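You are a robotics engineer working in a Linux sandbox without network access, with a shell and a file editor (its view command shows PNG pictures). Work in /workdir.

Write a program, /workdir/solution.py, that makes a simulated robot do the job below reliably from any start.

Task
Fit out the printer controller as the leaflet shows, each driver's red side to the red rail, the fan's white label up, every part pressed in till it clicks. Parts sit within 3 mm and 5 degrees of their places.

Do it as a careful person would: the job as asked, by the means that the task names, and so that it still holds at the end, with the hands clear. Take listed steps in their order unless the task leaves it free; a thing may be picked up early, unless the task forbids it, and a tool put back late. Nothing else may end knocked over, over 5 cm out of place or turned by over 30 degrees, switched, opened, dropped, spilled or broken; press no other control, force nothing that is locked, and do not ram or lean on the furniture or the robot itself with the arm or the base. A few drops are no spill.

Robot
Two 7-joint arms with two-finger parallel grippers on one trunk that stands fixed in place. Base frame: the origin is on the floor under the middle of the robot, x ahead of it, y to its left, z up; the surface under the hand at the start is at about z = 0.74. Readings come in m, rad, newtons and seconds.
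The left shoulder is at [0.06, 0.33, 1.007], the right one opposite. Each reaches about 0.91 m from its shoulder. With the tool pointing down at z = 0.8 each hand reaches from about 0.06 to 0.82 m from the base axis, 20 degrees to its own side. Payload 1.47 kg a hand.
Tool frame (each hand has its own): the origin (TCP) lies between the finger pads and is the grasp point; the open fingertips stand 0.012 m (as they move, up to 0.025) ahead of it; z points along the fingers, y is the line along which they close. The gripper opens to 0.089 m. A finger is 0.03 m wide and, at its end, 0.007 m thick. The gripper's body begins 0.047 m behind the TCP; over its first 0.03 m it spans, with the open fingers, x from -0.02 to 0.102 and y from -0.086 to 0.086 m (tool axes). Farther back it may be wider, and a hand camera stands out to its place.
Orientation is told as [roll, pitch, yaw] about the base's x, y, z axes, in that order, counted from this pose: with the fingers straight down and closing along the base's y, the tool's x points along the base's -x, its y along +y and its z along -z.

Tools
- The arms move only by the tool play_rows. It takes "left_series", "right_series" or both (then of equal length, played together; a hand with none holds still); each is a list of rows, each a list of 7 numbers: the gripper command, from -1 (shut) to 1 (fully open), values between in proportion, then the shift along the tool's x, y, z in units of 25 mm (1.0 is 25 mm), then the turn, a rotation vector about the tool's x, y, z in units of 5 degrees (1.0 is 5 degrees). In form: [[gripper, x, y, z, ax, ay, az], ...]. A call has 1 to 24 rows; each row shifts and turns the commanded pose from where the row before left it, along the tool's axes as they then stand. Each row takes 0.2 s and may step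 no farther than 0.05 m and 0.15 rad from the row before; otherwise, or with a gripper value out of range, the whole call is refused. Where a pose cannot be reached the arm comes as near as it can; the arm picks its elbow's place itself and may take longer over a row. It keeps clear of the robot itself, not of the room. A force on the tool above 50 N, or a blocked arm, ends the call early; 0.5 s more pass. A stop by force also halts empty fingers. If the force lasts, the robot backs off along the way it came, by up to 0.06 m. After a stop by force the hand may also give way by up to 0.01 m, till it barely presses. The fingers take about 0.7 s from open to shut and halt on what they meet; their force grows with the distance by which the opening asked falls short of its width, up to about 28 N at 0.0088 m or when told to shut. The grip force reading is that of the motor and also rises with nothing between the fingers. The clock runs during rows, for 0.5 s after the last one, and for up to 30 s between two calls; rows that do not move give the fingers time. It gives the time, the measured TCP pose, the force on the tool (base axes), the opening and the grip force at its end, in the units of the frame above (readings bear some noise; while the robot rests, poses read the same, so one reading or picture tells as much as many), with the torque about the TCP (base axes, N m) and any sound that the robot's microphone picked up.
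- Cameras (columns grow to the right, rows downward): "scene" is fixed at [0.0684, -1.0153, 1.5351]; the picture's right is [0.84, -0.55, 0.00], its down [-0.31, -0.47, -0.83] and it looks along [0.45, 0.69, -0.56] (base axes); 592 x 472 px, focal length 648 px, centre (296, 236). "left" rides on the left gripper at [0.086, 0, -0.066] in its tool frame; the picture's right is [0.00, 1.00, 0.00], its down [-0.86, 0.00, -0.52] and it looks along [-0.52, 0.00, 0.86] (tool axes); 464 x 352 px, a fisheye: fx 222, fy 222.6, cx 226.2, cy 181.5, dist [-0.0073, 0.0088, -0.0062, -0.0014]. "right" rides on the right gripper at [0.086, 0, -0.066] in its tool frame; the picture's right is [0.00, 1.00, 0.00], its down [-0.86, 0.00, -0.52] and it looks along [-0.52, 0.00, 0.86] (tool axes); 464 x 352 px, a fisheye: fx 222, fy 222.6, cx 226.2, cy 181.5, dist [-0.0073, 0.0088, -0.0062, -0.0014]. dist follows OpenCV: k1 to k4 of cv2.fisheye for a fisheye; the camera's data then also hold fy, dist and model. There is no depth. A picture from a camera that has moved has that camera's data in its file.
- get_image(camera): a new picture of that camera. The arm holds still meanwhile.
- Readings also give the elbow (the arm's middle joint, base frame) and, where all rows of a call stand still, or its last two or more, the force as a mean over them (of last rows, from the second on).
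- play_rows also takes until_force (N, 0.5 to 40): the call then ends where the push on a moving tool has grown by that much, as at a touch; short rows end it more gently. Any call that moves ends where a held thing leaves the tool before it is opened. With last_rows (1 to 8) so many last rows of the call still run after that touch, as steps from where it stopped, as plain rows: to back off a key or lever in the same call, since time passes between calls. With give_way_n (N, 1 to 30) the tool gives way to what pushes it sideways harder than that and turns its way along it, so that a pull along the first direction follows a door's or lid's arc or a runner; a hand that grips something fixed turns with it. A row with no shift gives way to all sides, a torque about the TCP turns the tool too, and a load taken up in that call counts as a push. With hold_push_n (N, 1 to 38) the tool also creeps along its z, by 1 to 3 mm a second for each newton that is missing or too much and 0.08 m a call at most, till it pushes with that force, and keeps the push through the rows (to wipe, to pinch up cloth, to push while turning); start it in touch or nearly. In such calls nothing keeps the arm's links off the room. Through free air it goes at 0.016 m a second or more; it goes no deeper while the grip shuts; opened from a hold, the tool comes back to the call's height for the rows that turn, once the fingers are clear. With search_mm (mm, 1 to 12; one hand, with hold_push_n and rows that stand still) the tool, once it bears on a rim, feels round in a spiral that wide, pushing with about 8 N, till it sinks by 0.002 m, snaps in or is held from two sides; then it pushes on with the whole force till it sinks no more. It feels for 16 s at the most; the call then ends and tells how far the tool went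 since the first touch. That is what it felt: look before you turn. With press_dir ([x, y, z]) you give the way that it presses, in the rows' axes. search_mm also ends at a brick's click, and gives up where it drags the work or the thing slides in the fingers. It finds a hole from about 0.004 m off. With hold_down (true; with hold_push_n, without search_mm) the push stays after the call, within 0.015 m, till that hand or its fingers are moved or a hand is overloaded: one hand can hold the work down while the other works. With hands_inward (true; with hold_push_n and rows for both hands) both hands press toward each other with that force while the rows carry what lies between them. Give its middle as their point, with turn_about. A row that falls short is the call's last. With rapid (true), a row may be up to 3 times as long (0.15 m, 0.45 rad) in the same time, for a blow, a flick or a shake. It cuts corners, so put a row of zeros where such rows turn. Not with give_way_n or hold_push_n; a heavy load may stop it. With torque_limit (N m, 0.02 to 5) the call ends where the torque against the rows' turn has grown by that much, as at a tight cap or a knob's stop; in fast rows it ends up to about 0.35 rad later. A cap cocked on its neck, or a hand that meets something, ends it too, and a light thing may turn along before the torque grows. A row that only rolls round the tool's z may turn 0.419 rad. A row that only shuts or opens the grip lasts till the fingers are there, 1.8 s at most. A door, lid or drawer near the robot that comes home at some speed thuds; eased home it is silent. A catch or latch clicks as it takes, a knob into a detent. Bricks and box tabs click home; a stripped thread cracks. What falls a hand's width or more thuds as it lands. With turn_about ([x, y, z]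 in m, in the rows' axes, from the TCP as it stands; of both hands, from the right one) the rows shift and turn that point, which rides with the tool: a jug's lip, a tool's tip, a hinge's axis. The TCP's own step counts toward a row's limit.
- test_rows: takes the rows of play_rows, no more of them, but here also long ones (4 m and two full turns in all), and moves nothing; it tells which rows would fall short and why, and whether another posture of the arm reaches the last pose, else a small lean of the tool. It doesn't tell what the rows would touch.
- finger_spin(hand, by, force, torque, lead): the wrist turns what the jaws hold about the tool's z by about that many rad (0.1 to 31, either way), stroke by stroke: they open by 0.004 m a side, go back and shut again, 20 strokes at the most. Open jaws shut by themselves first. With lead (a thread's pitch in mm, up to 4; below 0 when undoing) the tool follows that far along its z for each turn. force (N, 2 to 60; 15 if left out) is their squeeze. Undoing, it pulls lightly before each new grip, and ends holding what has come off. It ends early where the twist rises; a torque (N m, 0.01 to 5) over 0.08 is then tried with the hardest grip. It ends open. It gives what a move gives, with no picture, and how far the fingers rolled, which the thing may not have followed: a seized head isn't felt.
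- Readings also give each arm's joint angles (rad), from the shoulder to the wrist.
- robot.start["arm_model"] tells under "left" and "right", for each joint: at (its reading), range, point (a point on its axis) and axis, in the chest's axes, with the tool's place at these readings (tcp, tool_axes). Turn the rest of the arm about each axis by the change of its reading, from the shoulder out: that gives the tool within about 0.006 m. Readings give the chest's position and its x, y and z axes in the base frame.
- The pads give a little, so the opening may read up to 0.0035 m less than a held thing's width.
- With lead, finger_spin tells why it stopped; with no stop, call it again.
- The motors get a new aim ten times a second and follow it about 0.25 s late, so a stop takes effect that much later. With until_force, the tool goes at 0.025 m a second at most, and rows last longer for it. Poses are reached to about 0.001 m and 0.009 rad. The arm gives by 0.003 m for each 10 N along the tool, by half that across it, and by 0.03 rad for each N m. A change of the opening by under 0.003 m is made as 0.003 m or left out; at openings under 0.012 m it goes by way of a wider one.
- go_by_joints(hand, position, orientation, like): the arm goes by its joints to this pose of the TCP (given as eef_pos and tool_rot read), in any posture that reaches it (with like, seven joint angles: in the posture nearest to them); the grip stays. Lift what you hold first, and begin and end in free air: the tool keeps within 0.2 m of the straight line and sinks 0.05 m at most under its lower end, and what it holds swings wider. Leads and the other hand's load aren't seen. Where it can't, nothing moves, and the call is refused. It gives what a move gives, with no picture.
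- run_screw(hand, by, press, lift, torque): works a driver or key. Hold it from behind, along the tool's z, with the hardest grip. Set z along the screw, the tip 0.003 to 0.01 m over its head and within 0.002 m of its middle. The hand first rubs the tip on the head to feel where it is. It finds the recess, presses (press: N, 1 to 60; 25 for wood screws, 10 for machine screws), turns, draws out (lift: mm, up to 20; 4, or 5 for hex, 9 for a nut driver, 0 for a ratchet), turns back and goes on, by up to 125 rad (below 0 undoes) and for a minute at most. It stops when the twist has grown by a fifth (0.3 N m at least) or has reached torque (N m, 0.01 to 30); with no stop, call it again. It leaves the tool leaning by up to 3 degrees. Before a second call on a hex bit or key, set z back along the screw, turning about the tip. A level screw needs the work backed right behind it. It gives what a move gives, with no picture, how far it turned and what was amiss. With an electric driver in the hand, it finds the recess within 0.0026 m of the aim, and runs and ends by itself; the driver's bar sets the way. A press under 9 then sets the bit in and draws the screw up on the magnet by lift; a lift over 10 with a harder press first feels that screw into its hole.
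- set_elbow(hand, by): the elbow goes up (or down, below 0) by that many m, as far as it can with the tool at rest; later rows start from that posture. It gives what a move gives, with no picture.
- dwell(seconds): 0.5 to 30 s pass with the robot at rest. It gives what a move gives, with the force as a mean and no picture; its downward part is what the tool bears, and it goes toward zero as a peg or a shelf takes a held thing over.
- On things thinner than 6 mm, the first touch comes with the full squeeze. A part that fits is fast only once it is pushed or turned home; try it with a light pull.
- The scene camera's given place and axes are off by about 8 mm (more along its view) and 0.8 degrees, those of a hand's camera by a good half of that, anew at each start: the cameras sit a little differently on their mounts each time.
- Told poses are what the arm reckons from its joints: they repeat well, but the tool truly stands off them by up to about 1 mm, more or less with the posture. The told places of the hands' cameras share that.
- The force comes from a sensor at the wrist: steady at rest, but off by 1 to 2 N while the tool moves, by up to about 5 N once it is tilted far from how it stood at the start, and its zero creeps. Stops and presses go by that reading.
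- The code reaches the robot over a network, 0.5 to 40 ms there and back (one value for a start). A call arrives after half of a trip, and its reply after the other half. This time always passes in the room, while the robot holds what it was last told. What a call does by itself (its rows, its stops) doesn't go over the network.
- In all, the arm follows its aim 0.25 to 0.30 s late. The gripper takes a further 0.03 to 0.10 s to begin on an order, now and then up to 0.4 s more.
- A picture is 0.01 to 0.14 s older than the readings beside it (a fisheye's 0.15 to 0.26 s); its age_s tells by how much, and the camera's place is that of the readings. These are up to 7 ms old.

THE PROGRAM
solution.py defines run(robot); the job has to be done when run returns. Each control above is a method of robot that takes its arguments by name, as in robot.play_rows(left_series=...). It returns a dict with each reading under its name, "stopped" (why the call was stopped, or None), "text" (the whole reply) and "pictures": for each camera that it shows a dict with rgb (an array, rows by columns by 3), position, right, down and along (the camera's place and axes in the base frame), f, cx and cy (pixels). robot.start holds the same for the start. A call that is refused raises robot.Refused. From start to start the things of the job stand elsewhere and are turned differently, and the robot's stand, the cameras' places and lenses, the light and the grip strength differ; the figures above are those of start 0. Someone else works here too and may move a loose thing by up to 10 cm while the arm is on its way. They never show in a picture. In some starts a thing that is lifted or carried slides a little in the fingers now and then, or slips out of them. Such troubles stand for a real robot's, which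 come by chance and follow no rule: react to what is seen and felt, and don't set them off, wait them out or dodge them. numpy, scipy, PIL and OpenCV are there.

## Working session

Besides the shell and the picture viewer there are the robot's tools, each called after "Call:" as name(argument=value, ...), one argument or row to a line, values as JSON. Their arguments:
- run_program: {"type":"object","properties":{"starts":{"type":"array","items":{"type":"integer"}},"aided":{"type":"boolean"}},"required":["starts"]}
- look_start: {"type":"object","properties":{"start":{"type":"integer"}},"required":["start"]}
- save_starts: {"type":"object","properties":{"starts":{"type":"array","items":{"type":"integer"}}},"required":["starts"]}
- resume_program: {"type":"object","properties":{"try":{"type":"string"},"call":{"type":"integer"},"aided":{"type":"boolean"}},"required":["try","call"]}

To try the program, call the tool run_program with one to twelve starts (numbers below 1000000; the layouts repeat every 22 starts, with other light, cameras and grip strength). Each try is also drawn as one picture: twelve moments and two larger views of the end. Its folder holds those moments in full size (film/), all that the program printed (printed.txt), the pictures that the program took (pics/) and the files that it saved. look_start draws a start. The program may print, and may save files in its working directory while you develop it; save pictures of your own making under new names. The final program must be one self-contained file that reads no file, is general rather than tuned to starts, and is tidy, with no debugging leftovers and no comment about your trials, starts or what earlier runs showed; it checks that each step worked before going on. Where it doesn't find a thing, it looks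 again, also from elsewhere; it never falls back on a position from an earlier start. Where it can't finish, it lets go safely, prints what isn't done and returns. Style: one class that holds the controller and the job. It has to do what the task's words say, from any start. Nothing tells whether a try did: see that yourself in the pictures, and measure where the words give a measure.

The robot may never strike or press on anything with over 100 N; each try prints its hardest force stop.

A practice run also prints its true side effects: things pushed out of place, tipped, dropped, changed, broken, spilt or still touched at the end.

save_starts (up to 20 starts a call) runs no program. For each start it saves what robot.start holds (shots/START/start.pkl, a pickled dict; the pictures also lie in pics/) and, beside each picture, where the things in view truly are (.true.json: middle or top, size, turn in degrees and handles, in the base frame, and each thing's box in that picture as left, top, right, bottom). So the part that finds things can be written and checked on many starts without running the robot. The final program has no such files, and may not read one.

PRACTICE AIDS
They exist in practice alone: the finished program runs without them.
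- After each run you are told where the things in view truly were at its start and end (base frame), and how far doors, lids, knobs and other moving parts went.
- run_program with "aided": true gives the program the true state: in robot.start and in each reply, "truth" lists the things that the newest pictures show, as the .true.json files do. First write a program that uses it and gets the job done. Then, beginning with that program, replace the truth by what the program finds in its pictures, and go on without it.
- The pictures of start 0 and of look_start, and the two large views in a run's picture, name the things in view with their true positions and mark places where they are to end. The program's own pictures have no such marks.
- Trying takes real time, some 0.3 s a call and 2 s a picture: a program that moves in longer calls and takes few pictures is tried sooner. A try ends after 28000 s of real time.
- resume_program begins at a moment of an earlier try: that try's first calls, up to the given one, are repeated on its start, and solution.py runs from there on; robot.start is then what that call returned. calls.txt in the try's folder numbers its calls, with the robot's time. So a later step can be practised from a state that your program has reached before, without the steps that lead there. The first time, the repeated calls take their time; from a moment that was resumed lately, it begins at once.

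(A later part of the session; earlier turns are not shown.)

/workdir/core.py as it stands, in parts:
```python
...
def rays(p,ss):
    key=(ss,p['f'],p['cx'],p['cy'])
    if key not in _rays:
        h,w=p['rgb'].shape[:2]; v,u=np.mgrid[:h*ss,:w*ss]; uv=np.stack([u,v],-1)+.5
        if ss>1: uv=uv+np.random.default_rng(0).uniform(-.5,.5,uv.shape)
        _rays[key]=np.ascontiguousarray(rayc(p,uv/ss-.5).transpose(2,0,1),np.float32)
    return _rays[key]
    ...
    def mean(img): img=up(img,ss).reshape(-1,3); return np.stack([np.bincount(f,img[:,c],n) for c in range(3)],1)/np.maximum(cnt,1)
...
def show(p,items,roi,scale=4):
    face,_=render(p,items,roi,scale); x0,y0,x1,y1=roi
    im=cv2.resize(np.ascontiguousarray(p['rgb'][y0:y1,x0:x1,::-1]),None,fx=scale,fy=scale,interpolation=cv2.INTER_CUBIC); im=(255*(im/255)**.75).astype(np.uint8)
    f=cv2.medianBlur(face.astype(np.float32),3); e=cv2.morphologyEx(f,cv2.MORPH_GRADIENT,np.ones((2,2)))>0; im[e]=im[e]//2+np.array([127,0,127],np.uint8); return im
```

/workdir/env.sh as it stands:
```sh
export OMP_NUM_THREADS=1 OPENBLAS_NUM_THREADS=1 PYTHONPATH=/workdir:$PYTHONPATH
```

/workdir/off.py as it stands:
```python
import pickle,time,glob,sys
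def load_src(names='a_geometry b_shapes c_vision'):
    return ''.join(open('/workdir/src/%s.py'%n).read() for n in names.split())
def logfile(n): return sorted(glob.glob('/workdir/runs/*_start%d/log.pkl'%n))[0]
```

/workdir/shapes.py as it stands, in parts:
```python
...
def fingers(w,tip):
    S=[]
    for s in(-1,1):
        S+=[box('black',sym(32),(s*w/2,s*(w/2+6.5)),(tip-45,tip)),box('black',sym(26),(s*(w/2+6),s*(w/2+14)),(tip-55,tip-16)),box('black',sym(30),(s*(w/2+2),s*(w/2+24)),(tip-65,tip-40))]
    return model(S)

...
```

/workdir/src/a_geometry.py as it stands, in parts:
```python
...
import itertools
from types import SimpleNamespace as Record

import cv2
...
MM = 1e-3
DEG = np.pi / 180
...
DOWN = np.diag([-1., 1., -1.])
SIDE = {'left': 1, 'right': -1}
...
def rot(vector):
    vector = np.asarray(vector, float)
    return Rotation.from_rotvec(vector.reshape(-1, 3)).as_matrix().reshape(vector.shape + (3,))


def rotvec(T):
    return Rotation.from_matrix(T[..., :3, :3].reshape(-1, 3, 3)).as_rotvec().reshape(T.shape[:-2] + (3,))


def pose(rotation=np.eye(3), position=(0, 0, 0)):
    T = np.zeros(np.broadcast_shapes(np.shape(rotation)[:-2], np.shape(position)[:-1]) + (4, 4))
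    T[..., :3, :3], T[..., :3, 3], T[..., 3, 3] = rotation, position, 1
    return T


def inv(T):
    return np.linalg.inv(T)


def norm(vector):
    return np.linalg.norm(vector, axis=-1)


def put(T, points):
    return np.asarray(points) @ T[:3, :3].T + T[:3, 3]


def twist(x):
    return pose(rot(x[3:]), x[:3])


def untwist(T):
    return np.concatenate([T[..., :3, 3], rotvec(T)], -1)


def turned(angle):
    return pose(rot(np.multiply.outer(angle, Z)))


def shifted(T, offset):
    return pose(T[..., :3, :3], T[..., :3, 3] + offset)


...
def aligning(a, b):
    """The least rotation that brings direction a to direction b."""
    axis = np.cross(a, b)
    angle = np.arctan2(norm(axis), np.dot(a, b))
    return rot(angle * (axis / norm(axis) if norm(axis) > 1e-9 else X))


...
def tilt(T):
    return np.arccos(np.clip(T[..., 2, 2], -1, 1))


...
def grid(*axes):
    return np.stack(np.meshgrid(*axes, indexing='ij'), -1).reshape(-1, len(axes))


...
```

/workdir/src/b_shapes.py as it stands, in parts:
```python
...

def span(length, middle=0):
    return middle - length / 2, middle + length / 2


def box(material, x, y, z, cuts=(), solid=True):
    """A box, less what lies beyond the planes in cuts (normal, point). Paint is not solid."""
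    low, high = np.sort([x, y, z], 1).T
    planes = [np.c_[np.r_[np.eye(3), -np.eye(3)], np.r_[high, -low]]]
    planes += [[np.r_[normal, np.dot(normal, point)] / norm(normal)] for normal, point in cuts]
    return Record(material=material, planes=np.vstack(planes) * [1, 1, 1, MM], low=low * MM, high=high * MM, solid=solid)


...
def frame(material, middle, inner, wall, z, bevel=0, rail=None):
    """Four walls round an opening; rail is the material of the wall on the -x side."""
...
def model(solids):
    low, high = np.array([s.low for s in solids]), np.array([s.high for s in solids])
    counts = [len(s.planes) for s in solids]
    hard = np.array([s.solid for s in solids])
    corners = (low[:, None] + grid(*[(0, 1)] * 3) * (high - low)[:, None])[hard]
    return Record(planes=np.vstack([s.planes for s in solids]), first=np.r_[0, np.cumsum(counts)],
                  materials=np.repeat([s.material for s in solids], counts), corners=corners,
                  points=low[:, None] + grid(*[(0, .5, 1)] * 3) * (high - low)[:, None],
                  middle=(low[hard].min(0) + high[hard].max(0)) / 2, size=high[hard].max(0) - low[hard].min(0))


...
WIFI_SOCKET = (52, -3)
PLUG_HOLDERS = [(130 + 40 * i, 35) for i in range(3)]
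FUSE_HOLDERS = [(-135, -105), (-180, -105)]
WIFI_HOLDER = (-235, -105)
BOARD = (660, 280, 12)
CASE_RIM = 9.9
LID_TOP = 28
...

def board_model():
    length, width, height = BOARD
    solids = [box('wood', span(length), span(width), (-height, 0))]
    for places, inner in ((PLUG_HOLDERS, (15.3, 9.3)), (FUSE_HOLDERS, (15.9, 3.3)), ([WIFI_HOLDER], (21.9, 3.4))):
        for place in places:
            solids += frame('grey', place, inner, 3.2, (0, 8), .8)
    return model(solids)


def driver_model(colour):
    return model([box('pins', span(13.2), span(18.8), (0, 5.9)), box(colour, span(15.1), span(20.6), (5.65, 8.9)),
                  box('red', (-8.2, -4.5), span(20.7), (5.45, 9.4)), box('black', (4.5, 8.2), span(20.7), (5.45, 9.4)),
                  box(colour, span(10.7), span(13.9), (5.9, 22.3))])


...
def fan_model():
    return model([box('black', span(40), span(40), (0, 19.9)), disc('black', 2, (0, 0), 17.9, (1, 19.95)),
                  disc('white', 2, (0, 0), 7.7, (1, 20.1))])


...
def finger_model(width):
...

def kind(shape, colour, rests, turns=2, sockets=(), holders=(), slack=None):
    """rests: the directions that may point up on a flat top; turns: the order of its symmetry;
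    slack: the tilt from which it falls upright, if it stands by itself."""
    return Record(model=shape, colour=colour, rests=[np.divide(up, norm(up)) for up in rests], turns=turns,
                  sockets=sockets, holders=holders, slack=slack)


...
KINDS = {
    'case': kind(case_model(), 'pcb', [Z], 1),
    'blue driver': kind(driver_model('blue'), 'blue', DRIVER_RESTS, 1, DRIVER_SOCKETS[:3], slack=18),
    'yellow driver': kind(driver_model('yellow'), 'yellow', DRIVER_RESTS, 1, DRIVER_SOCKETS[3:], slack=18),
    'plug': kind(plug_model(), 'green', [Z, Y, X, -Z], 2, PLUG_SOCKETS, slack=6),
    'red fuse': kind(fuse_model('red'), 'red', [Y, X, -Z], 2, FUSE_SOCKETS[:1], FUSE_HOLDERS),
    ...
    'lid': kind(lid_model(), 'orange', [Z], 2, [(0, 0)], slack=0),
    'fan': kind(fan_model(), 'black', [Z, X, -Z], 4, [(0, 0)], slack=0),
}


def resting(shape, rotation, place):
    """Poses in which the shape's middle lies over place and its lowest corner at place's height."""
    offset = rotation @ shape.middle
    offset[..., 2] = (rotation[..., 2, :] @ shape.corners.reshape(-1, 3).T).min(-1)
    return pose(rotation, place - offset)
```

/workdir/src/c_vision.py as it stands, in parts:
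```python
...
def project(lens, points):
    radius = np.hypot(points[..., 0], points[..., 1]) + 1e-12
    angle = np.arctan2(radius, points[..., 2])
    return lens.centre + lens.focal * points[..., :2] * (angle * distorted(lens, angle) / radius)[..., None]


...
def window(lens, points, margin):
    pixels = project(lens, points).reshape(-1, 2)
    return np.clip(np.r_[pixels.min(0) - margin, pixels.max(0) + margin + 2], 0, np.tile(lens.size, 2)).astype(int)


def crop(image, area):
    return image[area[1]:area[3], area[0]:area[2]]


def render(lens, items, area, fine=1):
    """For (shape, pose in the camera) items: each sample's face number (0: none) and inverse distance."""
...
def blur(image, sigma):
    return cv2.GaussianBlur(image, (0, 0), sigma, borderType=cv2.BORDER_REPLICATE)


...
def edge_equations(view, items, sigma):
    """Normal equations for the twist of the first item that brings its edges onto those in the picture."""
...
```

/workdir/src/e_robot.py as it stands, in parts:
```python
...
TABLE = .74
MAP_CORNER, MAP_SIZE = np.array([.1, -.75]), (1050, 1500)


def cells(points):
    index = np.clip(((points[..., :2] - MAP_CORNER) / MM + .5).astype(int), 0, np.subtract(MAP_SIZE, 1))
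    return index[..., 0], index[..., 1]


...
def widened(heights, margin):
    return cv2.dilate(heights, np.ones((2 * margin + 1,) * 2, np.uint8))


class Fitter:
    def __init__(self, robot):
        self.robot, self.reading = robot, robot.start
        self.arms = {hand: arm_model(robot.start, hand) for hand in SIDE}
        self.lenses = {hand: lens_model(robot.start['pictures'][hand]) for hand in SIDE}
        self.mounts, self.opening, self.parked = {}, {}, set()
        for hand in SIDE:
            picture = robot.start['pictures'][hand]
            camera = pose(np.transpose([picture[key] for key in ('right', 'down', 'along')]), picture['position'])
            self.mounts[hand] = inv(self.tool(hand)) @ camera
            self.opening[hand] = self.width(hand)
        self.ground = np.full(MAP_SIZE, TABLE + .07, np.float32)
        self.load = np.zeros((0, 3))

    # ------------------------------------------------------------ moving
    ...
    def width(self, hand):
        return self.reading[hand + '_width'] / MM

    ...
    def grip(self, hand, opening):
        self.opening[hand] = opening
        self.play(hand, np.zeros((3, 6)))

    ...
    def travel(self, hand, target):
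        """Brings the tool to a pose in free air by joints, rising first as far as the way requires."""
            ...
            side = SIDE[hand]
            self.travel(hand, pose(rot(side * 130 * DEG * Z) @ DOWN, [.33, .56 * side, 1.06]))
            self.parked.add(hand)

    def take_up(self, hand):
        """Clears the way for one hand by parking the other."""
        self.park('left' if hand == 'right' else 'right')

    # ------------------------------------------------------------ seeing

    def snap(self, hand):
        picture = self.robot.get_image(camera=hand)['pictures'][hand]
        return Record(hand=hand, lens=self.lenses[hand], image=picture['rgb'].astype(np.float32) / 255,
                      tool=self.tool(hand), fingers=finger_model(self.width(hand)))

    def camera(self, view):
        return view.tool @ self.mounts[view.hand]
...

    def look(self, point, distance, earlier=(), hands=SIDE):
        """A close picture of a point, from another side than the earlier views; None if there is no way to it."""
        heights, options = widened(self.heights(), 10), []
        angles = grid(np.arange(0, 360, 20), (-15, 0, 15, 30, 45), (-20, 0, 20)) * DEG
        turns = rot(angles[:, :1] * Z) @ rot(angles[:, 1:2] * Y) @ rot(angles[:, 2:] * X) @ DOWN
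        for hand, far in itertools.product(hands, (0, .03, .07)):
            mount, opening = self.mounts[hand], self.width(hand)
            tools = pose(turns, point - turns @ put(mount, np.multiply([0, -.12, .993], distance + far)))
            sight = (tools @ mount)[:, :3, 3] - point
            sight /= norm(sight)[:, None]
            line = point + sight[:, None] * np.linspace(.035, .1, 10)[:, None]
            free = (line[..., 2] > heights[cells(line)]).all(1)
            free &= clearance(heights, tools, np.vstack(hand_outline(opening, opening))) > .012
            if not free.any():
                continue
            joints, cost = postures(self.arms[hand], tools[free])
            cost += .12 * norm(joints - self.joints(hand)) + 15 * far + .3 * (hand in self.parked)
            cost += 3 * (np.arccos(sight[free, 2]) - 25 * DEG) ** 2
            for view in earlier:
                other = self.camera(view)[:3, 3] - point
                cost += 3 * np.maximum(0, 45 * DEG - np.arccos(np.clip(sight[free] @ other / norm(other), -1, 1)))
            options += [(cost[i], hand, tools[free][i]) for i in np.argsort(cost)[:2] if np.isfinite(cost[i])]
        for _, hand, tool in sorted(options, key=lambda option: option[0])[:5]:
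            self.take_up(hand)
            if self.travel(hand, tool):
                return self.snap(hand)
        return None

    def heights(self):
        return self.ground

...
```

```bash
cd /workdir; . ./env.sh; cat > /tmp/t.py <<'E'
from off import *
exec(load_src('a_geometry b_shapes c_vision e_robot'))
np.set_printoptions(suppress=True,linewidth=200,precision=2)
for n in range(110,122):
    D=pickle.load(open(logfile(n),'rb')); f=Fitter(Record(start=D['start']))
    w=[t for l in D['log'] for t in l['truth'] if 'wifi' in t['name']][0]['centre']; b=np.array([w[0]+.105,w[1]-.235])
    for hand in SIDE:
        R=[]
        for l in D['log']:
            if l['hand']!=hand: continue
            C=l['tool']@f.mounts[hand]; r=f.lenses[hand].rays[1][:,:215].reshape(3,-1).T; ok=r[:,2]>.65; r=r@C[:3,:3].T; P=C[:3,3]+r*((.745-C[2,3])/np.minimum(r[:,2],-1e-3))[:,None]; d=abs(P[:,:2]-b); px=l['rgb'][:215].reshape(-1,3)
            bo=ok&(d<[.13,.32]).all(1); ta=ok&(d>[.15,.34]).any(1)&(d[:,1]<.45)&(P[:,0]>b[0]-.4)&(P[:,0]<b[0]+.1)
            F=lambda m:(lambda c:[np.log(c[0]/c[1]),np.log(c[2]/c[1]),np.log(c[1]/255)])(np.median(px[m],0)) if m.sum()>8000 else [np.nan]*3
            R.append(F(ta)+F(bo))
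        R=np.array(R); print(n,hand[0],'table',np.nanmedian(R[:,:3],0),np.nanstd(R[:,:3],0),'board',np.nanmedian(R[:,3:],0),np.nanstd(R[:,3:],0),'diff',np.nanmedian(R[:,3:]-R[:,:3],0))
E
python3 /tmp/t.py 2>/dev/null
```

```text
110 l table [-0.1  -0.14 -0.6 ] [0.01 0.01 0.12] board [ 0.12 -0.27 -0.46] [0.05 0.03 0.07] diff [ 0.23 -0.13  0.16]
110 r table [-0.13 -0.15 -0.69] [0.04 0.11 0.12] board [ 0.07 -0.24 -0.46] [0.05 0.06 0.08] diff [ 0.21 -0.09  0.25]
111 l table [-0.13 -0.1  -0.76] [0.01 0.01 0.1 ] board [ 0.12 -0.24 -0.77] [0.12 0.14 0.21] diff [ 0.25 -0.15 -0.12]
111 r table [-0.11 -0.17 -0.76] [0.05 0.09 0.15] board [ 0.09 -0.21 -0.61] [0.06 0.14 0.06] diff [ 0.2  -0.03  0.19]
112 l table [-0.15 -0.07 -0.69] [0.02 0.01 0.08] board [ 0.08 -0.21 -0.56] [0.06 0.02 0.08] diff [ 0.24 -0.14  0.12]
112 r table [-0.16 -0.07 -0.68] [0.04 0.19 0.11] board [ 0.06 -0.2  -0.54] [0.06 0.13 0.07] diff [ 0.22 -0.12  0.14]
113 l table [-0.12 -0.05 -0.55] [0. 0. 0.] board [ 0.18 -0.18 -0.53] [0.04 0.   0.05] diff [ 0.3  -0.14  0.05]
113 r table [-0.15 -0.06 -0.88] [0.03 0.1  0.14] board [ 0.08 -0.19 -0.73] [0.05 0.05 0.07] diff [ 0.23 -0.13  0.2 ]
114 l table [-0.2  -0.06 -0.37] [0.01 0.   0.08] board [ 0.02 -0.18 -0.35] [0.09 0.12 0.14] diff [ 0.22 -0.12  0.02]
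114 r table [-0.12 -0.09 -0.48] [0.04 0.14 0.08] board [ 0.07 -0.2  -0.34] [0.   0.01 0.07] diff [ 0.19 -0.11  0.21]
115 l table [-0.14 -0.07 -0.43] [0.   0.   0.05] board [ 0.17 -0.22 -0.5 ] [0.05 0.02 0.02] diff [ 0.32 -0.17 -0.07]
115 r table [-0.13 -0.09 -0.64] [0.01 0.01 0.09] board [ 0.1  -0.22 -0.61] [0.07 0.04 0.14] diff [ 0.23 -0.13  0.04]
116 l table [-0.09 -0.12 -0.62] [0.   0.   0.02] board [ 0.16 -0.27 -0.58] [0.06 0.15 0.07] diff [ 0.22 -0.14  0.12]
116 r table [-0.05 -0.16 -0.6 ] [0.01 0.01 0.13] board [ 0.16 -0.29 -0.44] [0.04 0.04 0.09] diff [ 0.2  -0.13  0.17]
117 l table [-0.05 -0.14 -0.65] [0.01 0.   0.04] board [ 0.28 -0.35 -0.73] [0.06 0.09 0.04] diff [ 0.32 -0.21 -0.08]
117 r table [-0.09 -0.14 -0.61] [0.04 0.12 0.12] board [ 0.14 -0.3  -0.55] [0.13 0.06 0.25] diff [ 0.22 -0.14  0.07]
118 l table [-0.09 -0.13 -0.67] [0.01 0.01 0.08] board [ 0.15 -0.29 -0.74] [0.08 0.18 0.17] diff [ 0.23 -0.16 -0.13]
118 r table [-0.08 -0.17 -0.64] [0.05 0.06 0.11] board [ 0.14 -0.31 -0.53] [0.04 0.02 0.1 ] diff [ 0.21 -0.13  0.12]
119 l table [-0.08 -0.14 -0.64] [0.   0.   0.05] board [ 0.2  -0.29 -0.62] [0.04 0.01 0.04] diff [ 0.27 -0.15 -0.02]
119 r table [-0.12 -0.14 -0.69] [0.04 0.14 0.1 ] board [ 0.1  -0.28 -0.58] [0.06 0.05 0.07] diff [ 0.22 -0.13  0.15]
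120 l table [-0.11 -0.07 -0.69] [0.   0.   0.01] board [ 0.14 -0.21 -0.59] [0.06 0.03 0.09] diff [ 0.31 -0.18  0.01]
120 r table [-0.08 -0.11 -0.75] [0.04 0.14 0.12] board [ 0.13 -0.23 -0.62] [0.06 0.06 0.07] diff [ 0.22 -0.12  0.16]
121 l table [-0.19 -0.07 -0.62] [0.01 0.01 0.05] board [ 0.05 -0.21 -0.59] [0.1  0.08 0.2 ] diff [ 0.23 -0.12 -0.01]
121 r table [-0.07 -0.19 -0.7 ] [0.06 0.13 0.1 ] board [ 0.12 -0.26 -0.53] [0.05 0.04 0.05] diff [ 0.18 -0.05  0.2 ]
```

```bash
cd /workdir; . ./env.sh; python3 - <<'E'
import re
s=open('src/b_shapes.py').read()
s=s.replace('''def span(length''','''PALETTE = {
    'table': (.47, .53, .47), 'wood': (.68, .61, .48), 'grey': (.27, .26, .24), 'black': (.11, .105, .095),
    'dark': (.12, .14, .11), 'pins': (.2, .17, .11), 'silver': (.5, .49, .46), 'white': (.7, .69, .65),
    'pcb': (.09, .24, .13), 'green': (.15, .42, .2), 'blue': (.15, .28, .48), 'yellow': (.55, .4, .08),
    'red': (.52, .14, .12), 'orange': (.75, .4, .1), 'purple': (.3, .15, .35),
}
MATERIAL = {name: number for number, name in enumerate(PALETTE)}


def span(length''',1)
s=s.replace("materials=np.repeat([s.material for s in solids], counts)","materials=np.repeat([MATERIAL[s.material] for s in solids], counts)")
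a=s.index('def board_model'); b=s.index('def driver_model')
s=s[:a]+'''def holder_model(inner):
    return model(frame('grey', (0, 0), inner, 3.2, (0, 8), .8) + [box('grey', span(inner[0]), span(inner[1]), (0, .8))])


'''+s[b:]
s=s.replace('''PLUG_HOLDERS = [(130 + 40 * i, 35) for i in range(3)]
FUSE_HOLDERS = [(-135, -105), (-180, -105)]
WIFI_HOLDER = (-235, -105)
BOARD = (660, 280, 12)
''','''HOLDERS = {'plug holder': [(140, 20), (180, 20), (220, 20)], 'fuse holder': [(-135, -105), (-180, -105)],
           'wifi holder': [(-235, -105)]}
BOARD = np.array([660, 280, 12]) * MM
''')
s=s.replace("sockets=(), holders=(), slack=None","sockets=(), holder=None, slack=None").replace("holders=holders","holder=holder").replace("FUSE_HOLDERS","'fuse holder'").replace("[WIFI_HOLDER]","'wifi holder'")
s=s.replace("""    'fan': kind(fan_model(), 'black', [Z, X, -Z], 4, [(0, 0)], slack=0),
""","""    'fan': kind(fan_model(), 'black', [Z, X, -Z], 4, [(0, 0)], slack=0),
    'plug holder': kind(holder_model((15.3, 9.3)), 'grey', [Z]),
    'fuse holder': kind(holder_model((15.9, 3.3)), 'grey', [Z]),
    'wifi holder': kind(holder_model((21.9, 3.4)), 'grey', [Z]),
""")
s=s.replace("colour=colour, rests","colour=MATERIAL[colour], rests")
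open('src/b_shapes.py','w').write(s)
E
cat >> src/c_vision.py <<'E'

def align(sights, shape, T, frame_, spread, blurs=(2.5, 2, 1.5, 1.2, 1, .7, .7, .7)):
    """Refines a pose on the edges in (view, world-to-camera, other items) sights.
    spread tells how far the thing may shift along and turn about the axes of the given frame."""
    local = inv(frame_) @ T
    back = inv(local)
    adjoint = np.block([[back[:3, :3], np.cross(back[:3, 3], back[:3, :3].T).T], [np.zeros((3, 3)), back[:3, :3]]])
    stiffness, move = np.diag((2 / np.multiply(spread, np.repeat([MM, DEG], 3))) ** 2), np.eye(4)
    for sigma in blurs:
        equations = [edge_equations(view, [(shape, to_camera @ frame_ @ move @ local), *others], sigma)
                     for view, to_camera, others in sights]
        matrix, vector = map(sum, zip(*equations))
        step = np.linalg.solve(adjoint.T @ matrix @ adjoint + stiffness, 1.2 * adjoint.T @ vector - stiffness @ untwist(move))
        move = move @ twist(step)
    return frame_ @ move @ local


# ---------------------------------------------------------------- colours

LEVELS = 40


def colour_table():
    """Log likelihood of each colour under each material, over a range of shade and glare."""
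    colours = (grid(*[np.arange(LEVELS) + .5] * 3) / LEVELS).astype(np.float32) ** 2
    table = np.full((len(PALETTE), len(colours)), .05, np.float32)
    shades = {.4: .08, .55: .12, .7: .17, .85: .2, 1: .2, 1.15: .15, 1.35: .08}
    glares = {0: .7, .07: .15, .16: .09, .3: .04, .5: .02}
    for row, base in zip(table, PALETTE.values()):
        for (shade, a), (glare, b) in itertools.product(shades.items(), glares.items()):
            middle = np.minimum(np.multiply(base, shade), 1) * (1 - glare) + .9 * glare
            sigma = .012 + .04 * middle.max()
            away = colours - middle.astype(np.float32)
            square = (away ** 2).sum(1) - .75 * (away @ (middle / norm(middle))) ** 2
            row += a * b * np.exp(-square / (2 * sigma ** 2)) / (31.5 * sigma ** 3)
    return np.log(table)


def colour_codes(image):
    return np.minimum(np.sqrt(image) * LEVELS, LEVELS - 1).astype(np.int32) @ np.array([LEVELS ** 2, LEVELS, 1], np.int32)


def match(sights, shape, T, offsets, samples=200):
    """The colour evidence (per view, summed over mm2) for a shape at a pose moved by each of the offsets."""
    middle, total = put(T, shape.middle), np.zeros(len(offsets))
    for lens, to_camera, evidence in sights:
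        area = window(lens, put(to_camera @ T, shape.points), 1)
        faces, near = render(lens, [(shape, to_camera @ T)], area)
        v, u = np.nonzero(faces)
        stride = len(v) // samples + 1
        v, u = v[::stride], u[::stride]
        shifts = np.rint(project(lens, put(to_camera, middle + offsets)) - project(lens, put(to_camera, middle))).astype(int)
        rows = np.clip(v + area[1] + shifts[:, 1:], 0, lens.size[1] - 1)
        columns = np.clip(u + area[0] + shifts[:, :1], 0, lens.size[0] - 1)
        total += evidence[shape.materials[faces[v, u] - 1], rows, columns] @ (near[v, u] * lens.focal[0] * MM) ** -2 * stride
    return total / len(sights)

E
python3 - <<'E'
s=open('/workdir/src/e_robot.py').read()
a=s.index("    # ------------------------------------------------------------ seeing")
b=s.index("    def look(self"); c=s.index("    def heights(self)")
look=s[b:c]
open('/workdir/src/e_robot.py','w').write(s[:a].replace('''        self.ground = np.full(MAP_SIZE, TABLE + .07, np.float32)
        self.load = np.zeros((0, 3))
''','''        self.gains, self.likelihood = dict.fromkeys(SIDE, 1.), colour_table()
        self.ground = np.full(MAP_SIZE, TABLE + .07, np.float32)
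        self.board, self.things, self.load = None, [], np.zeros((0, 3))
''').replace('''MAP_CORNER, MAP_SIZE = np.array([.1, -.75]), (1050, 1500)
''','''MAP_CORNER, MAP_SIZE = np.array([.1, -.75]), (1050, 1500)
TILE = 3
TILES = np.dstack([*(np.indices(np.floor_divide(MAP_SIZE, TILE)) * TILE * MM + (MAP_CORNER + MM)[:, None, None]),
                   np.full(np.floor_divide(MAP_SIZE, TILE), TABLE + BOARD[2])])
RESTING, FREE = (6, 6, .5, .3, .3, 20), (6, 6, 6, 20, 20, 20)
'''))
open('/workdir/src/f_seeing.py','w').write('''    # ------------------------------------------------------------ taking pictures

    def snap(self, hand):
        picture = self.robot.get_image(camera=hand)['pictures'][hand]
        return Record(hand=hand, lens=self.lenses[hand], image=picture['rgb'] * np.float32(self.gains[hand] / 255),
                      tool=self.tool(hand), fingers=finger_model(self.width(hand)), tiles=None)

    def camera(self, view):
        return view.tool @ self.mounts[view.hand]

    def overview(self, shift=0.):
        """Pictures of the whole work top from above."""
        views = []
        for hand, side in SIDE.items():
            self.take_up(hand)
            for x, y, opening in ((.5, .28, 55), (.73, .28, 70), (.73, .09, 25), (.5, .09, 89)):
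                above = pose(rot(np.pi * Z) @ rot(18 * DEG * Y) @ DOWN, [x - .06, side * y - .05, TABLE + .21])
                if self.travel(hand, shifted(above, shift * (Y - X))):
                    self.grip(hand, opening)
                    views.append(self.snap(hand))
        return views

'''+look+'''    def calibrate(self, hand, views):
        """Finds the camera's true place from the fingers in its pictures, and its colour cast from the table."""
        lens, start = self.lenses[hand], inv(self.mounts[hand])
        shifts, contrast = grid(*[np.arange(-12, 13, 2) * MM] * 3), 0
        for view in views:
            near = render(lens, [(view.fingers, start)], np.r_[0, 0, lens.size])[1]
            rim = np.where(cv2.erode(near, np.ones((9, 9))) > 0, 0, cv2.dilate(near, np.ones((9, 9))))
            v, u = np.nonzero(rim[:np.nonzero(near)[0].min() + 50])
            v, u = v[::7], u[::7]
            pixels = project(lens, lens.rays[1][:, v, u].T / rim[v, u, None] + shifts[:, None])
            pixels = np.clip(pixels + .5, 0, lens.size - 1).astype(int)
            sign = near[v, u] > 0
            contrast -= np.log(view.image.mean(2) + .1)[pixels[..., 1], pixels[..., 0]] @ (sign - sign.mean())
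        start = shifted(start, shifts[contrast.argmax()])
        for view in views:
            view.own = view.fingers
        start = align([(view, np.eye(4), []) for view in views], None, start, start, (5, 5, 5, .26, .26, .26), (3, 2, 2, 1.5, 1, 1, .7, .7, .7))
        self.mounts[hand] = inv(start)
''')
E
```

```text
(no output)
```

```bash
cd /workdir; . ./env.sh; python3 - <<'E'
s=open('src/c_vision.py').read()
s=s.replace('''def align(sights, shape, T, frame_, spread, blurs=(2.5, 2, 1.5, 1.2, 1, .7, .7, .7)):
    """Refines a pose on the edges in (view, world-to-camera, other items) sights.
    spread tells how far the thing may shift along and turn about the axes of the given frame."""
    local = inv(frame_) @ T''','''def align(sights, T, pivot, spread, blurs=(2.5, 2, 1.5, 1.2, 1, .7, .7, .7)):
    """Refines a pose on the edges in (view, world-to-camera, shape, other items) sights.
    spread tells how far the thing may shift along (mm) and turn about (degrees) the pivot's axes."""
    local = inv(pivot) @ T''').replace("frame_","pivot").replace("for view, to_camera, others in sights]","for view, to_camera, shape, others in sights]")
open('src/c_vision.py','w').write(s)
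s=open('src/f_seeing.py').read()
s=s[:s.index("        for view in views:\n            view.own")]
s=s.replace("finger_model(self.width(hand)), tiles=None)","finger_model(self.width(hand)))")
s+='''        sights = [(view, np.eye(4), view.fingers, []) for view in views]
        self.mounts[hand] = inv(align(sights, start, start, (5, 5, 5, .26, .26, .26), (3, 2, 2, 1.5, 1, 1, .7, .7, .7)))
        colours = np.vstack([view.image[40:200, 90:370].reshape(-1, 3) for view in views])
        greenness = np.log((colours[:, 1] + .05) / (colours[:, 0] + .05))
        table = (greenness > np.percentile(greenness, 5) + .15) & (colours.min(1) > .6 * colours.max(1))
        self.gains[hand] = np.float32(PALETTE['table'] / np.median(colours[table], 0))
        for view in views:
            view.image *= self.gains[hand]

    # ------------------------------------------------------------ finding things

    def items(self, view, things):
        """The fingers and the things, as the view's camera has them."""
        to_camera = inv(self.camera(view))
        return [(view.fingers, inv(self.mounts[view.hand]))] + [(t.kind.model, to_camera @ t.pose) for t in things]

    def evidence(self, view, known, point=None):
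        """For each material and pixel, how much likelier it is than what is known to be there."""
        lens, camera, items = view.lens, self.camera(view), self.items(view, known)
        likelihood = self.likelihood[:, colour_codes(view.image)]
        faces, near = render(lens, items, np.r_[0, 0, lens.size])
        expected = np.concatenate([[MATERIAL['table']]] + [shape.materials for shape, _ in items])[faces]
        usual = likelihood[[MATERIAL['table'], MATERIAL['wood']]].max(0)
        usual = np.maximum(usual, 0)
        for material in np.unique(expected):
            usual = np.where(widened(np.uint8(expected == material), 2), np.maximum(usual, likelihood[material]), usual)
        size = int(.011 * lens.focal[0] / (camera[2, 3] - TABLE))
        yellow = likelihood[MATERIAL['yellow']]
        cloth = widened(narrowed(np.uint8(blur(np.float32(yellow > usual), 1.5) > .5), size), size + 3)
        usual = np.where(cloth, np.maximum(usual, yellow), usual)
        hidden = (faces > 0) & (faces <= len(view.fingers.planes))
        if point is not None:
            hidden |= near * (norm(point - camera[:3, 3]) - .02) > 1
        rays = lens.rays[1]
        clear = (widened(np.uint8(hidden), 1) == 0) & (rays[2] > .53) & (rays[1] < .4)
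        clear[[0, -1]] = clear[:, [0, -1]] = False
        return Record(lens=lens, to_camera=inv(camera), clear=clear, likelihood=likelihood,
                      evidence=np.clip(likelihood - usual, -2, 3) * clear)

    @staticmethod
    def seen_at(sight, points):
        """The pixels of points on the work top, and how well each is seen there."""
        local = put(sight.to_camera, points)
        pixels = np.clip(project(sight.lens, local) + .5, 0, sight.lens.size - 1).astype(int)
        steep = np.maximum(-local @ sight.to_camera[:3, 2] / norm(local), 0)
        v, u = pixels[..., 1], pixels[..., 0]
        return v, u, sight.clear[v, u] * (steep > .45) * steep ** 2 / norm(local) ** 2

    def mosaic(self, sights, layers):
        """The layers of several pictures, laid over the tiles of the work top."""
        total, weights = 0, 1e-6
        for sight, layer in zip(sights, layers):
            v, u, weight = self.seen_at(sight, TILES)
            total, weights = total + weight * layer[v, u], weights + weight
        return np.float32(total / weights)

    def on_board(self, points, margin=0.):
        return (abs(put(inv(self.board), points)[..., :2]) < BOARD[:2] / 2 + margin).all(-1)

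    def find_board(self, sights):
        wood = blur(self.mosaic(sights, [np.tanh(s.likelihood[MATERIAL['wood']] - s.likelihood[MATERIAL['table']]) for s in sights]), 1)
        best, reach = np.array([.65, 0, -np.pi / 2]), np.array([.3, .4, np.pi / 2])
        along = np.linspace(-.95, .95, 30)[:, None]
        edge = np.vstack([s * k + along * k[::-1] for k in np.eye(2) for s in (-1, 1)])
        outward = np.where(abs(edge) == 1, edge, 0)
        for count, depth in ((31, .025), (13, .012), (11, .006), (11, .003), (9, .003)):
            options = best + reach * grid(*[np.linspace(-1, 1, count)] * 3)
            contrast = 0
            for sign in (-1, 1):
                points = (edge * BOARD[:2] / 2 + sign * depth * outward) @ [1, 1j] * np.exp(1j * options[:, 2:])
                i, j = ((np.stack([points.real, points.imag], -1) + options[:, None, :2] - TILES[0, 0, :2]) / (TILE * MM)).T
                contrast -= sign * cv2.remap(wood, np.float32(j), np.float32(i), cv2.INTER_LINEAR).sum(0)
            best, reach = options[contrast.argmax()], reach * 4 / count
        self.board = pose(rot(best[2] * Z), [*best[:2], TABLE + BOARD[2]])
        self.things = [self.thing(name, self.board @ pose(position=[x * MM, y * MM, 0]))
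                       for name, places in HOLDERS.items() for x, y in places]

    def map_ground(self, sights):
        """Heights of the table and the board, and of whatever else is large: low beside the board, a slope behind it."""
        free = self.on_board(TILES, .01) | (stamped(np.zeros(MAP_SIZE, np.float32), self.things)[cells(TILES)] > 0)
        for sight in sights:
            v, u, weight = self.seen_at(sight, TILES)
            table = sight.likelihood[MATERIAL['table']] > np.maximum(sight.likelihood[MATERIAL['wood']], 1)
            free |= (blur(np.float32(table), 1)[v, u] > .8) & (weight > 0)
        large = widened(narrowed(np.uint8(~free), 6), 6) > 0
        behind = large & (put(inv(self.board), TILES)[..., 1] > BOARD[1] / 2)
        heights = np.where(behind, np.minimum(.01 + 2.1 * TILE * MM * np.cumsum(behind, 0), .28), .06 * large)
        self.ground = np.float32(TABLE + np.kron(heights, np.ones((TILE, TILE))))
        outline = put(self.board, np.array([[1, 1, 0], [1, -1, 0], [-1, -1, 0], [-1, 1, 0]]) * BOARD / 2)
        cv2.fillConvexPoly(self.ground, np.transpose(cells(outline)[::-1]), TABLE + BOARD[2])

    @staticmethod
    def thing(name, T, **facts):
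        return Record(**{'name': name, 'kind': KINDS[name], 'pose': T, 'views': [], 'odd': False, 'seat': None, **facts})

    def middle(self, thing):
        return put(thing.pose, thing.kind.model.middle)

    def refine(self, thing, views, known, spread, **options):
        middle = self.middle(thing)
        near = [t for t in known if norm(self.middle(t) - middle) < .03 + norm(t.kind.model.size + thing.kind.model.size) / 2]
        sights = [(view, inv(self.camera(view)), thing.kind.model, self.items(view, near)) for view in views]
        return align(sights, thing.pose, pose(position=middle), spread, **options)

    def recognise(self, names, point, sights, radius, guesses=(), tumbled=False):
        """The best few matches for things of these names that lie within radius of a point."""
        steps = np.linspace(-radius, radius, 13)
        places = np.r_[point[:2], TABLE] + grid(steps, steps, [0, BOARD[2]])
        places = places[np.where(places[:, 2] > TABLE, self.on_board(places, .005), ~self.on_board(places, -.005))]
        spot, found = places.mean(0), []
        for name in names:
            kind = KINDS[name]
            yaws = rot(np.outer(np.arange(0, 360 / kind.turns, 12 if kind.model.size[0] < .1 else 5) * DEG, Z))
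            options = [(T, places - spot, False) for up in kind.rests for T in resting(kind.model, yaws @ aligning(up, Z), spot)]
            if tumbled:
                offsets = grid(steps[2:-2], steps[2:-2], np.linspace(0, .016, 5) + places[:, 2].min() - spot[2])
                turns = Rotation.random(1600 // kind.turns, random_state=0).as_matrix()
                options += [(T, offsets, True) for T in resting(kind.model, turns, spot)]
            for T, offsets, odd in options:
                scores = match(sights, kind.model, T, offsets)
                found.append(self.thing(name, shifted(T, offsets[scores.argmax()]), score=scores.max(), odd=odd))
        return found

    def identify(self, names, point, views, radius, guesses=(), tumbled=False, skip=None):
        """What lies near a point, with its pose, or None. Guesses are things that may well be there."""
        known = [t for t in self.things if t is not skip]
        sights = [self.evidence(view, known, point) for view in views]
        weights = np.array([self.seen_at(sight, point)[2] for sight in sights])
        best = [i for i in np.argsort(-weights)[:3] if weights[i] > 0]
        if not best:
            return None
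        views, sights = [views[i] for i in best], [sights[i] for i in best]
        found = sorted(self.recognise(names, point, sights, radius, tumbled=tumbled), key=lambda t: -t.score)
        finalists = []
        for odd, count in ((False, 4), (True, 6)):
            chosen = []
            for t in found:
                if t.odd == odd and len(chosen) < count and not any(self.alike(t, other, 25 * DEG) for other in chosen):
                    chosen.append(t)
            finalists += [t for t in chosen if t.score > .6 * found[0].score]
        nudges = grid(*[np.linspace(-4, 4, 5) * MM] * 2, [0])
        for guess in guesses:
            scores = match(sights, guess.kind.model, guess.pose, nudges)
            finalists.append(self.thing(guess.name, shifted(guess.pose, nudges[scores.argmax()]), odd=guess.odd))
        for t in finalists:
            t.pose = self.refine(t, views, known, FREE if t.odd or t.kind.model.size[0] > .1 else RESTING)
            t.score = match(sights, t.kind.model, t.pose, np.zeros((1, 3)), 3000)[0]
            t.sureness = t.score / np.sort(t.kind.model.size / MM)[1:].prod()
            t.views = views
        self.finalists = finalists
        return max(finalists, key=lambda t: t.score * (.9 if t.odd else 1), default=None)

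    @staticmethod
    def alike(a, b, within):
        symmetric = turned(np.arange(a.kind.turns) * 2 * np.pi / a.kind.turns)
        return a.name == b.name and norm(rotvec(inv(b.pose) @ a.pose @ symmetric)).min() < within

    def search(self, name, views, count=1):
        """Adds to the known things up to count more of this kind's colour that the views show."""
        kind = KINDS[name]
        names = [other for other in KINDS if KINDS[other].colour == kind.colour]
        size = kind.model.size[:2].min()
        sights = [self.evidence(view, self.things) for view in views]
        heat = blur(self.mosaic(sights, [np.maximum(s.evidence[kind.colour], 0) for s in sights]), max(size, .02) / 3 / (TILE * MM))
        heat *= put(inv(self.board), TILES)[..., 1] < BOARD[1] / 2 + .04
        heat *= self.on_board(TILES, .25)
        found = []
        for _ in range(count + 2):
            point = TILES.reshape(-1, 3)[heat.argmax()]
            if heat.max() < .15:
                break
            heat[norm(TILES - point) < max(.018, .8 * size)] = 0
            guesses = [self.thing(other, t.pose) for other in names for t in self.things
                       if t.name == KINDS[other].holder and norm(t.pose[:3, 3] - point) < .03]
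            thing = self.identify(names, point, views, max(.012, .3 * size), guesses)
            if thing and thing.sureness > .3:
                found.append(thing)
                self.things.append(thing)
        for thing in sorted(found, key=lambda t: -t.score)[count:]:
            self.things.remove(thing)

    def survey(self):
        views = self.overview()
        for hand in SIDE:
            self.calibrate(hand, [view for view in views if view.hand == hand])
        sights = [self.evidence(view, []) for view in views]
        self.find_board(sights)
        for name, count in (('case', 1), ('lid', 1), ('wifi module', 1), ('blue driver', 4), ('yellow driver', 2),
                            ('plug', 3), ('red fuse', 1), ('fan', 1)):
            self.search(name, views, count)
        self.map_ground(sights)

    def heights(self, skip=None):
        return stamped(self.ground, [t for t in self.things if t is not skip])

    def note(self, *words):
        pass

'''
open('src/f_seeing.py','w').write(s)
s=open('src/c_vision.py').read()
s=s.replace("for lens, to_camera, evidence in sights:\n","for sight in sights:\n        lens, to_camera, evidence = sight.lens, sight.to_camera, sight.evidence\n")
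open('src/c_vision.py','w').write(s)
s=open('src/e_robot.py').read()
s=s.replace('''

class Fitter:''','''

def narrowed(mask, margin):
    return cv2.erode(mask, np.ones((2 * margin + 1,) * 2, np.uint8))


def stamped(ground, things):
    """A height map with the things' solids put on it."""
    heights = np.zeros_like(ground)
    solids = [corners for thing in things for corners in put(thing.pose, thing.kind.model.corners)]
    for corners in sorted(solids, key=lambda corners: corners[:, 2].max()):
        cv2.fillConvexPoly(heights, cv2.convexHull(np.int32(np.transpose(cells(corners)[::-1]))), corners[:, 2].max())
    return np.maximum(heights, ground)


class Fitter:''')
open('src/e_robot.py','w').write(s)
s=open('src/a_geometry.py').read()
s=s.replace("from types import SimpleNamespace as Record\n","from types import SimpleNamespace as Record\n")
open('src/a_geometry.py','w').write(s)
E
cat > off.py <<'E'
import pickle,time,glob,sys,os
SRC=sorted(f[:-3] for f in os.listdir('/workdir/src') if f[1]=='_')
def load_src(names=None): return ''.join(open('/workdir/src/%s.py'%n).read() for n in (names.split() if names else SRC))
open('/tmp/prog_%d.py'%os.getpid(),'w').write(load_src()); exec(compile(load_src(),'/tmp/prog_%d.py'%os.getpid(),'exec'))
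np.set_printoptions(suppress=True,linewidth=190,precision=2)
def logfile(n): return sorted(glob.glob('/workdir/runs/*_start%d/log.pkl'%n))[0]
class Off(Fitter):
    def __init__(s,n):
        s.D=D=pickle.load(open(logfile(n) if isinstance(n,int) else n,'rb')); super().__init__(Record(start=D['start'])); s.L=D['log']
    def view(s,i):
        l=s.L[i]; return Record(hand=l['hand'],lens=s.lenses[l['hand']],image=l['rgb']*np.float32(s.gains[l['hand']]/255),tool=l['tool'],fingers=finger_model(l['width']))
    def overview(s,shift=0): s.V=[s.view(i) for i in range(8)]; return s.V
    def truth(s,ids=range(8)): return list({(t['name'],tuple(t['centre'])):t for i in ids for t in s.L[i]['truth']}.values())
    def note(s,*a): print(*a)
    def draw(s,v,things,area=None,scale=1):
        area=np.r_[0,0,v.lens.size] if area is None else area
        faces,_=render(v.lens,s.items(v,things)[1:],area,2); im=cv2.resize(np.ascontiguousarray(crop(v.image,area)[...,::-1]),None,fx=scale,fy=scale,interpolation=cv2.INTER_CUBIC); im=(255*np.clip(im,0,1)**.8).astype(np.uint8)
        f=cv2.medianBlur(cv2.resize(faces.astype(np.float32),im.shape[1::-1],interpolation=cv2.INTER_NEAREST),3); e=cv2.morphologyEx(f,cv2.MORPH_GRADIENT,np.ones((2,2)))>0; im[e]=im[e]//2+np.array([127,0,127],np.uint8); return im
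def tile(ims,c,out):
    h=max(i.shape[0] for i in ims); w=max(i.shape[1] for i in ims); ims=[np.pad(i,((0,h-i.shape[0]),(0,w-i.shape[1]),(0,0))) for i in ims]
    while len(ims)%c: ims.append(ims[0]*0)
    cv2.imwrite(out,np.vstack([np.hstack(ims[i:i+c]) for i in range(0,len(ims),c)]))
E
cat > ts.py <<'E'
from off import *
for n in map(int,sys.argv[1:]):
    f=Off(n); t0=time.time(); f.survey(); tr=f.truth(); b=[t for t in tr if 'board' in t['name']][0]
    print(n,'%.0fs'%(time.time()-t0),'board',(f.board[:2,3]-b['centre'][:2])*1e3,round(np.arctan2(f.board[1,0],f.board[0,0])/DEG-b['yaw'],1),f.gains['left'],f.gains['right'])
    o=[]
    for t in f.things[6:]:
        k=min(tr,key=lambda k:norm(k['centre']-f.middle(t))); e=norm(k['centre']-f.middle(t))*1e3; bad=e>4 or t.name.split()[-1] not in k['name'] and t.name.split()[0] not in k['name'] or abs(k['tilt']-tilt(t.pose)/DEG)>8
        o.append('%s%s %.0f/%.1f'%('\n   !! ' if bad else '',t.name,e,t.sureness)+(' (%s t%d vs t%d)\n'%(k['name'],k['tilt'],tilt(t.pose)/DEG) if bad else ''))
    print('  ',len(f.things)-6,', '.join(o),flush=True)
    pickle.dump((f.mounts,f.gains,f.board,[(t.name,t.pose) for t in f.things],f.ground),open('tmp/sv%d.pkl'%n,'wb'))
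    H=cv2.applyColorMap(np.uint8(np.clip((f.heights()[::-3,::-3]-.73)/.08,0,1)*255),cv2.COLORMAP_JET)
    tile([f.draw(v,f.things) for v in f.V]+[H],3,'tmp/sv%d.png'%n)
E
python3 ts.py 111 & python3 ts.py 112; wait
```

```text
111 21s board [-1.74  0.43] 0.2 [0.99 1.08 1.11] [1.05 1.05 0.99]
   12 case 2/1.9, blue driver 2/1.6, blue fuse 2/1.4, blue driver 3/1.3, blue driver 1/1.4, yellow driver 2/1.4, yellow driver 2/1.3, plug 3/1.8, plug 4/2.1, plug 2/2.4, red fuse 2/0.4, fan 2/1.7Traceback (most recent call last):
  File "/workdir/ts.py", line 3, in <module>
    f=Off(n); t0=time.time(); f.survey(); tr=f.truth(); b=[t for t in tr if 'board' in t['name']][0]
                              ~~~~~~~~^^
  File "/tmp/prog_3761.py", line 905, in survey
    self.search(name, views, count)
    ~~~~~~~~~~~^^^^^^^^^^^^^^^^^^^^
  File "/tmp/prog_3761.py", line 895, in search
    self.things.remove(thing)
    ~~~~~~~~~~~~~~~~~~^^^^^^^
ValueError: The truth value of an array with more than one element is ambiguous. Use a.any() or a.all()
```

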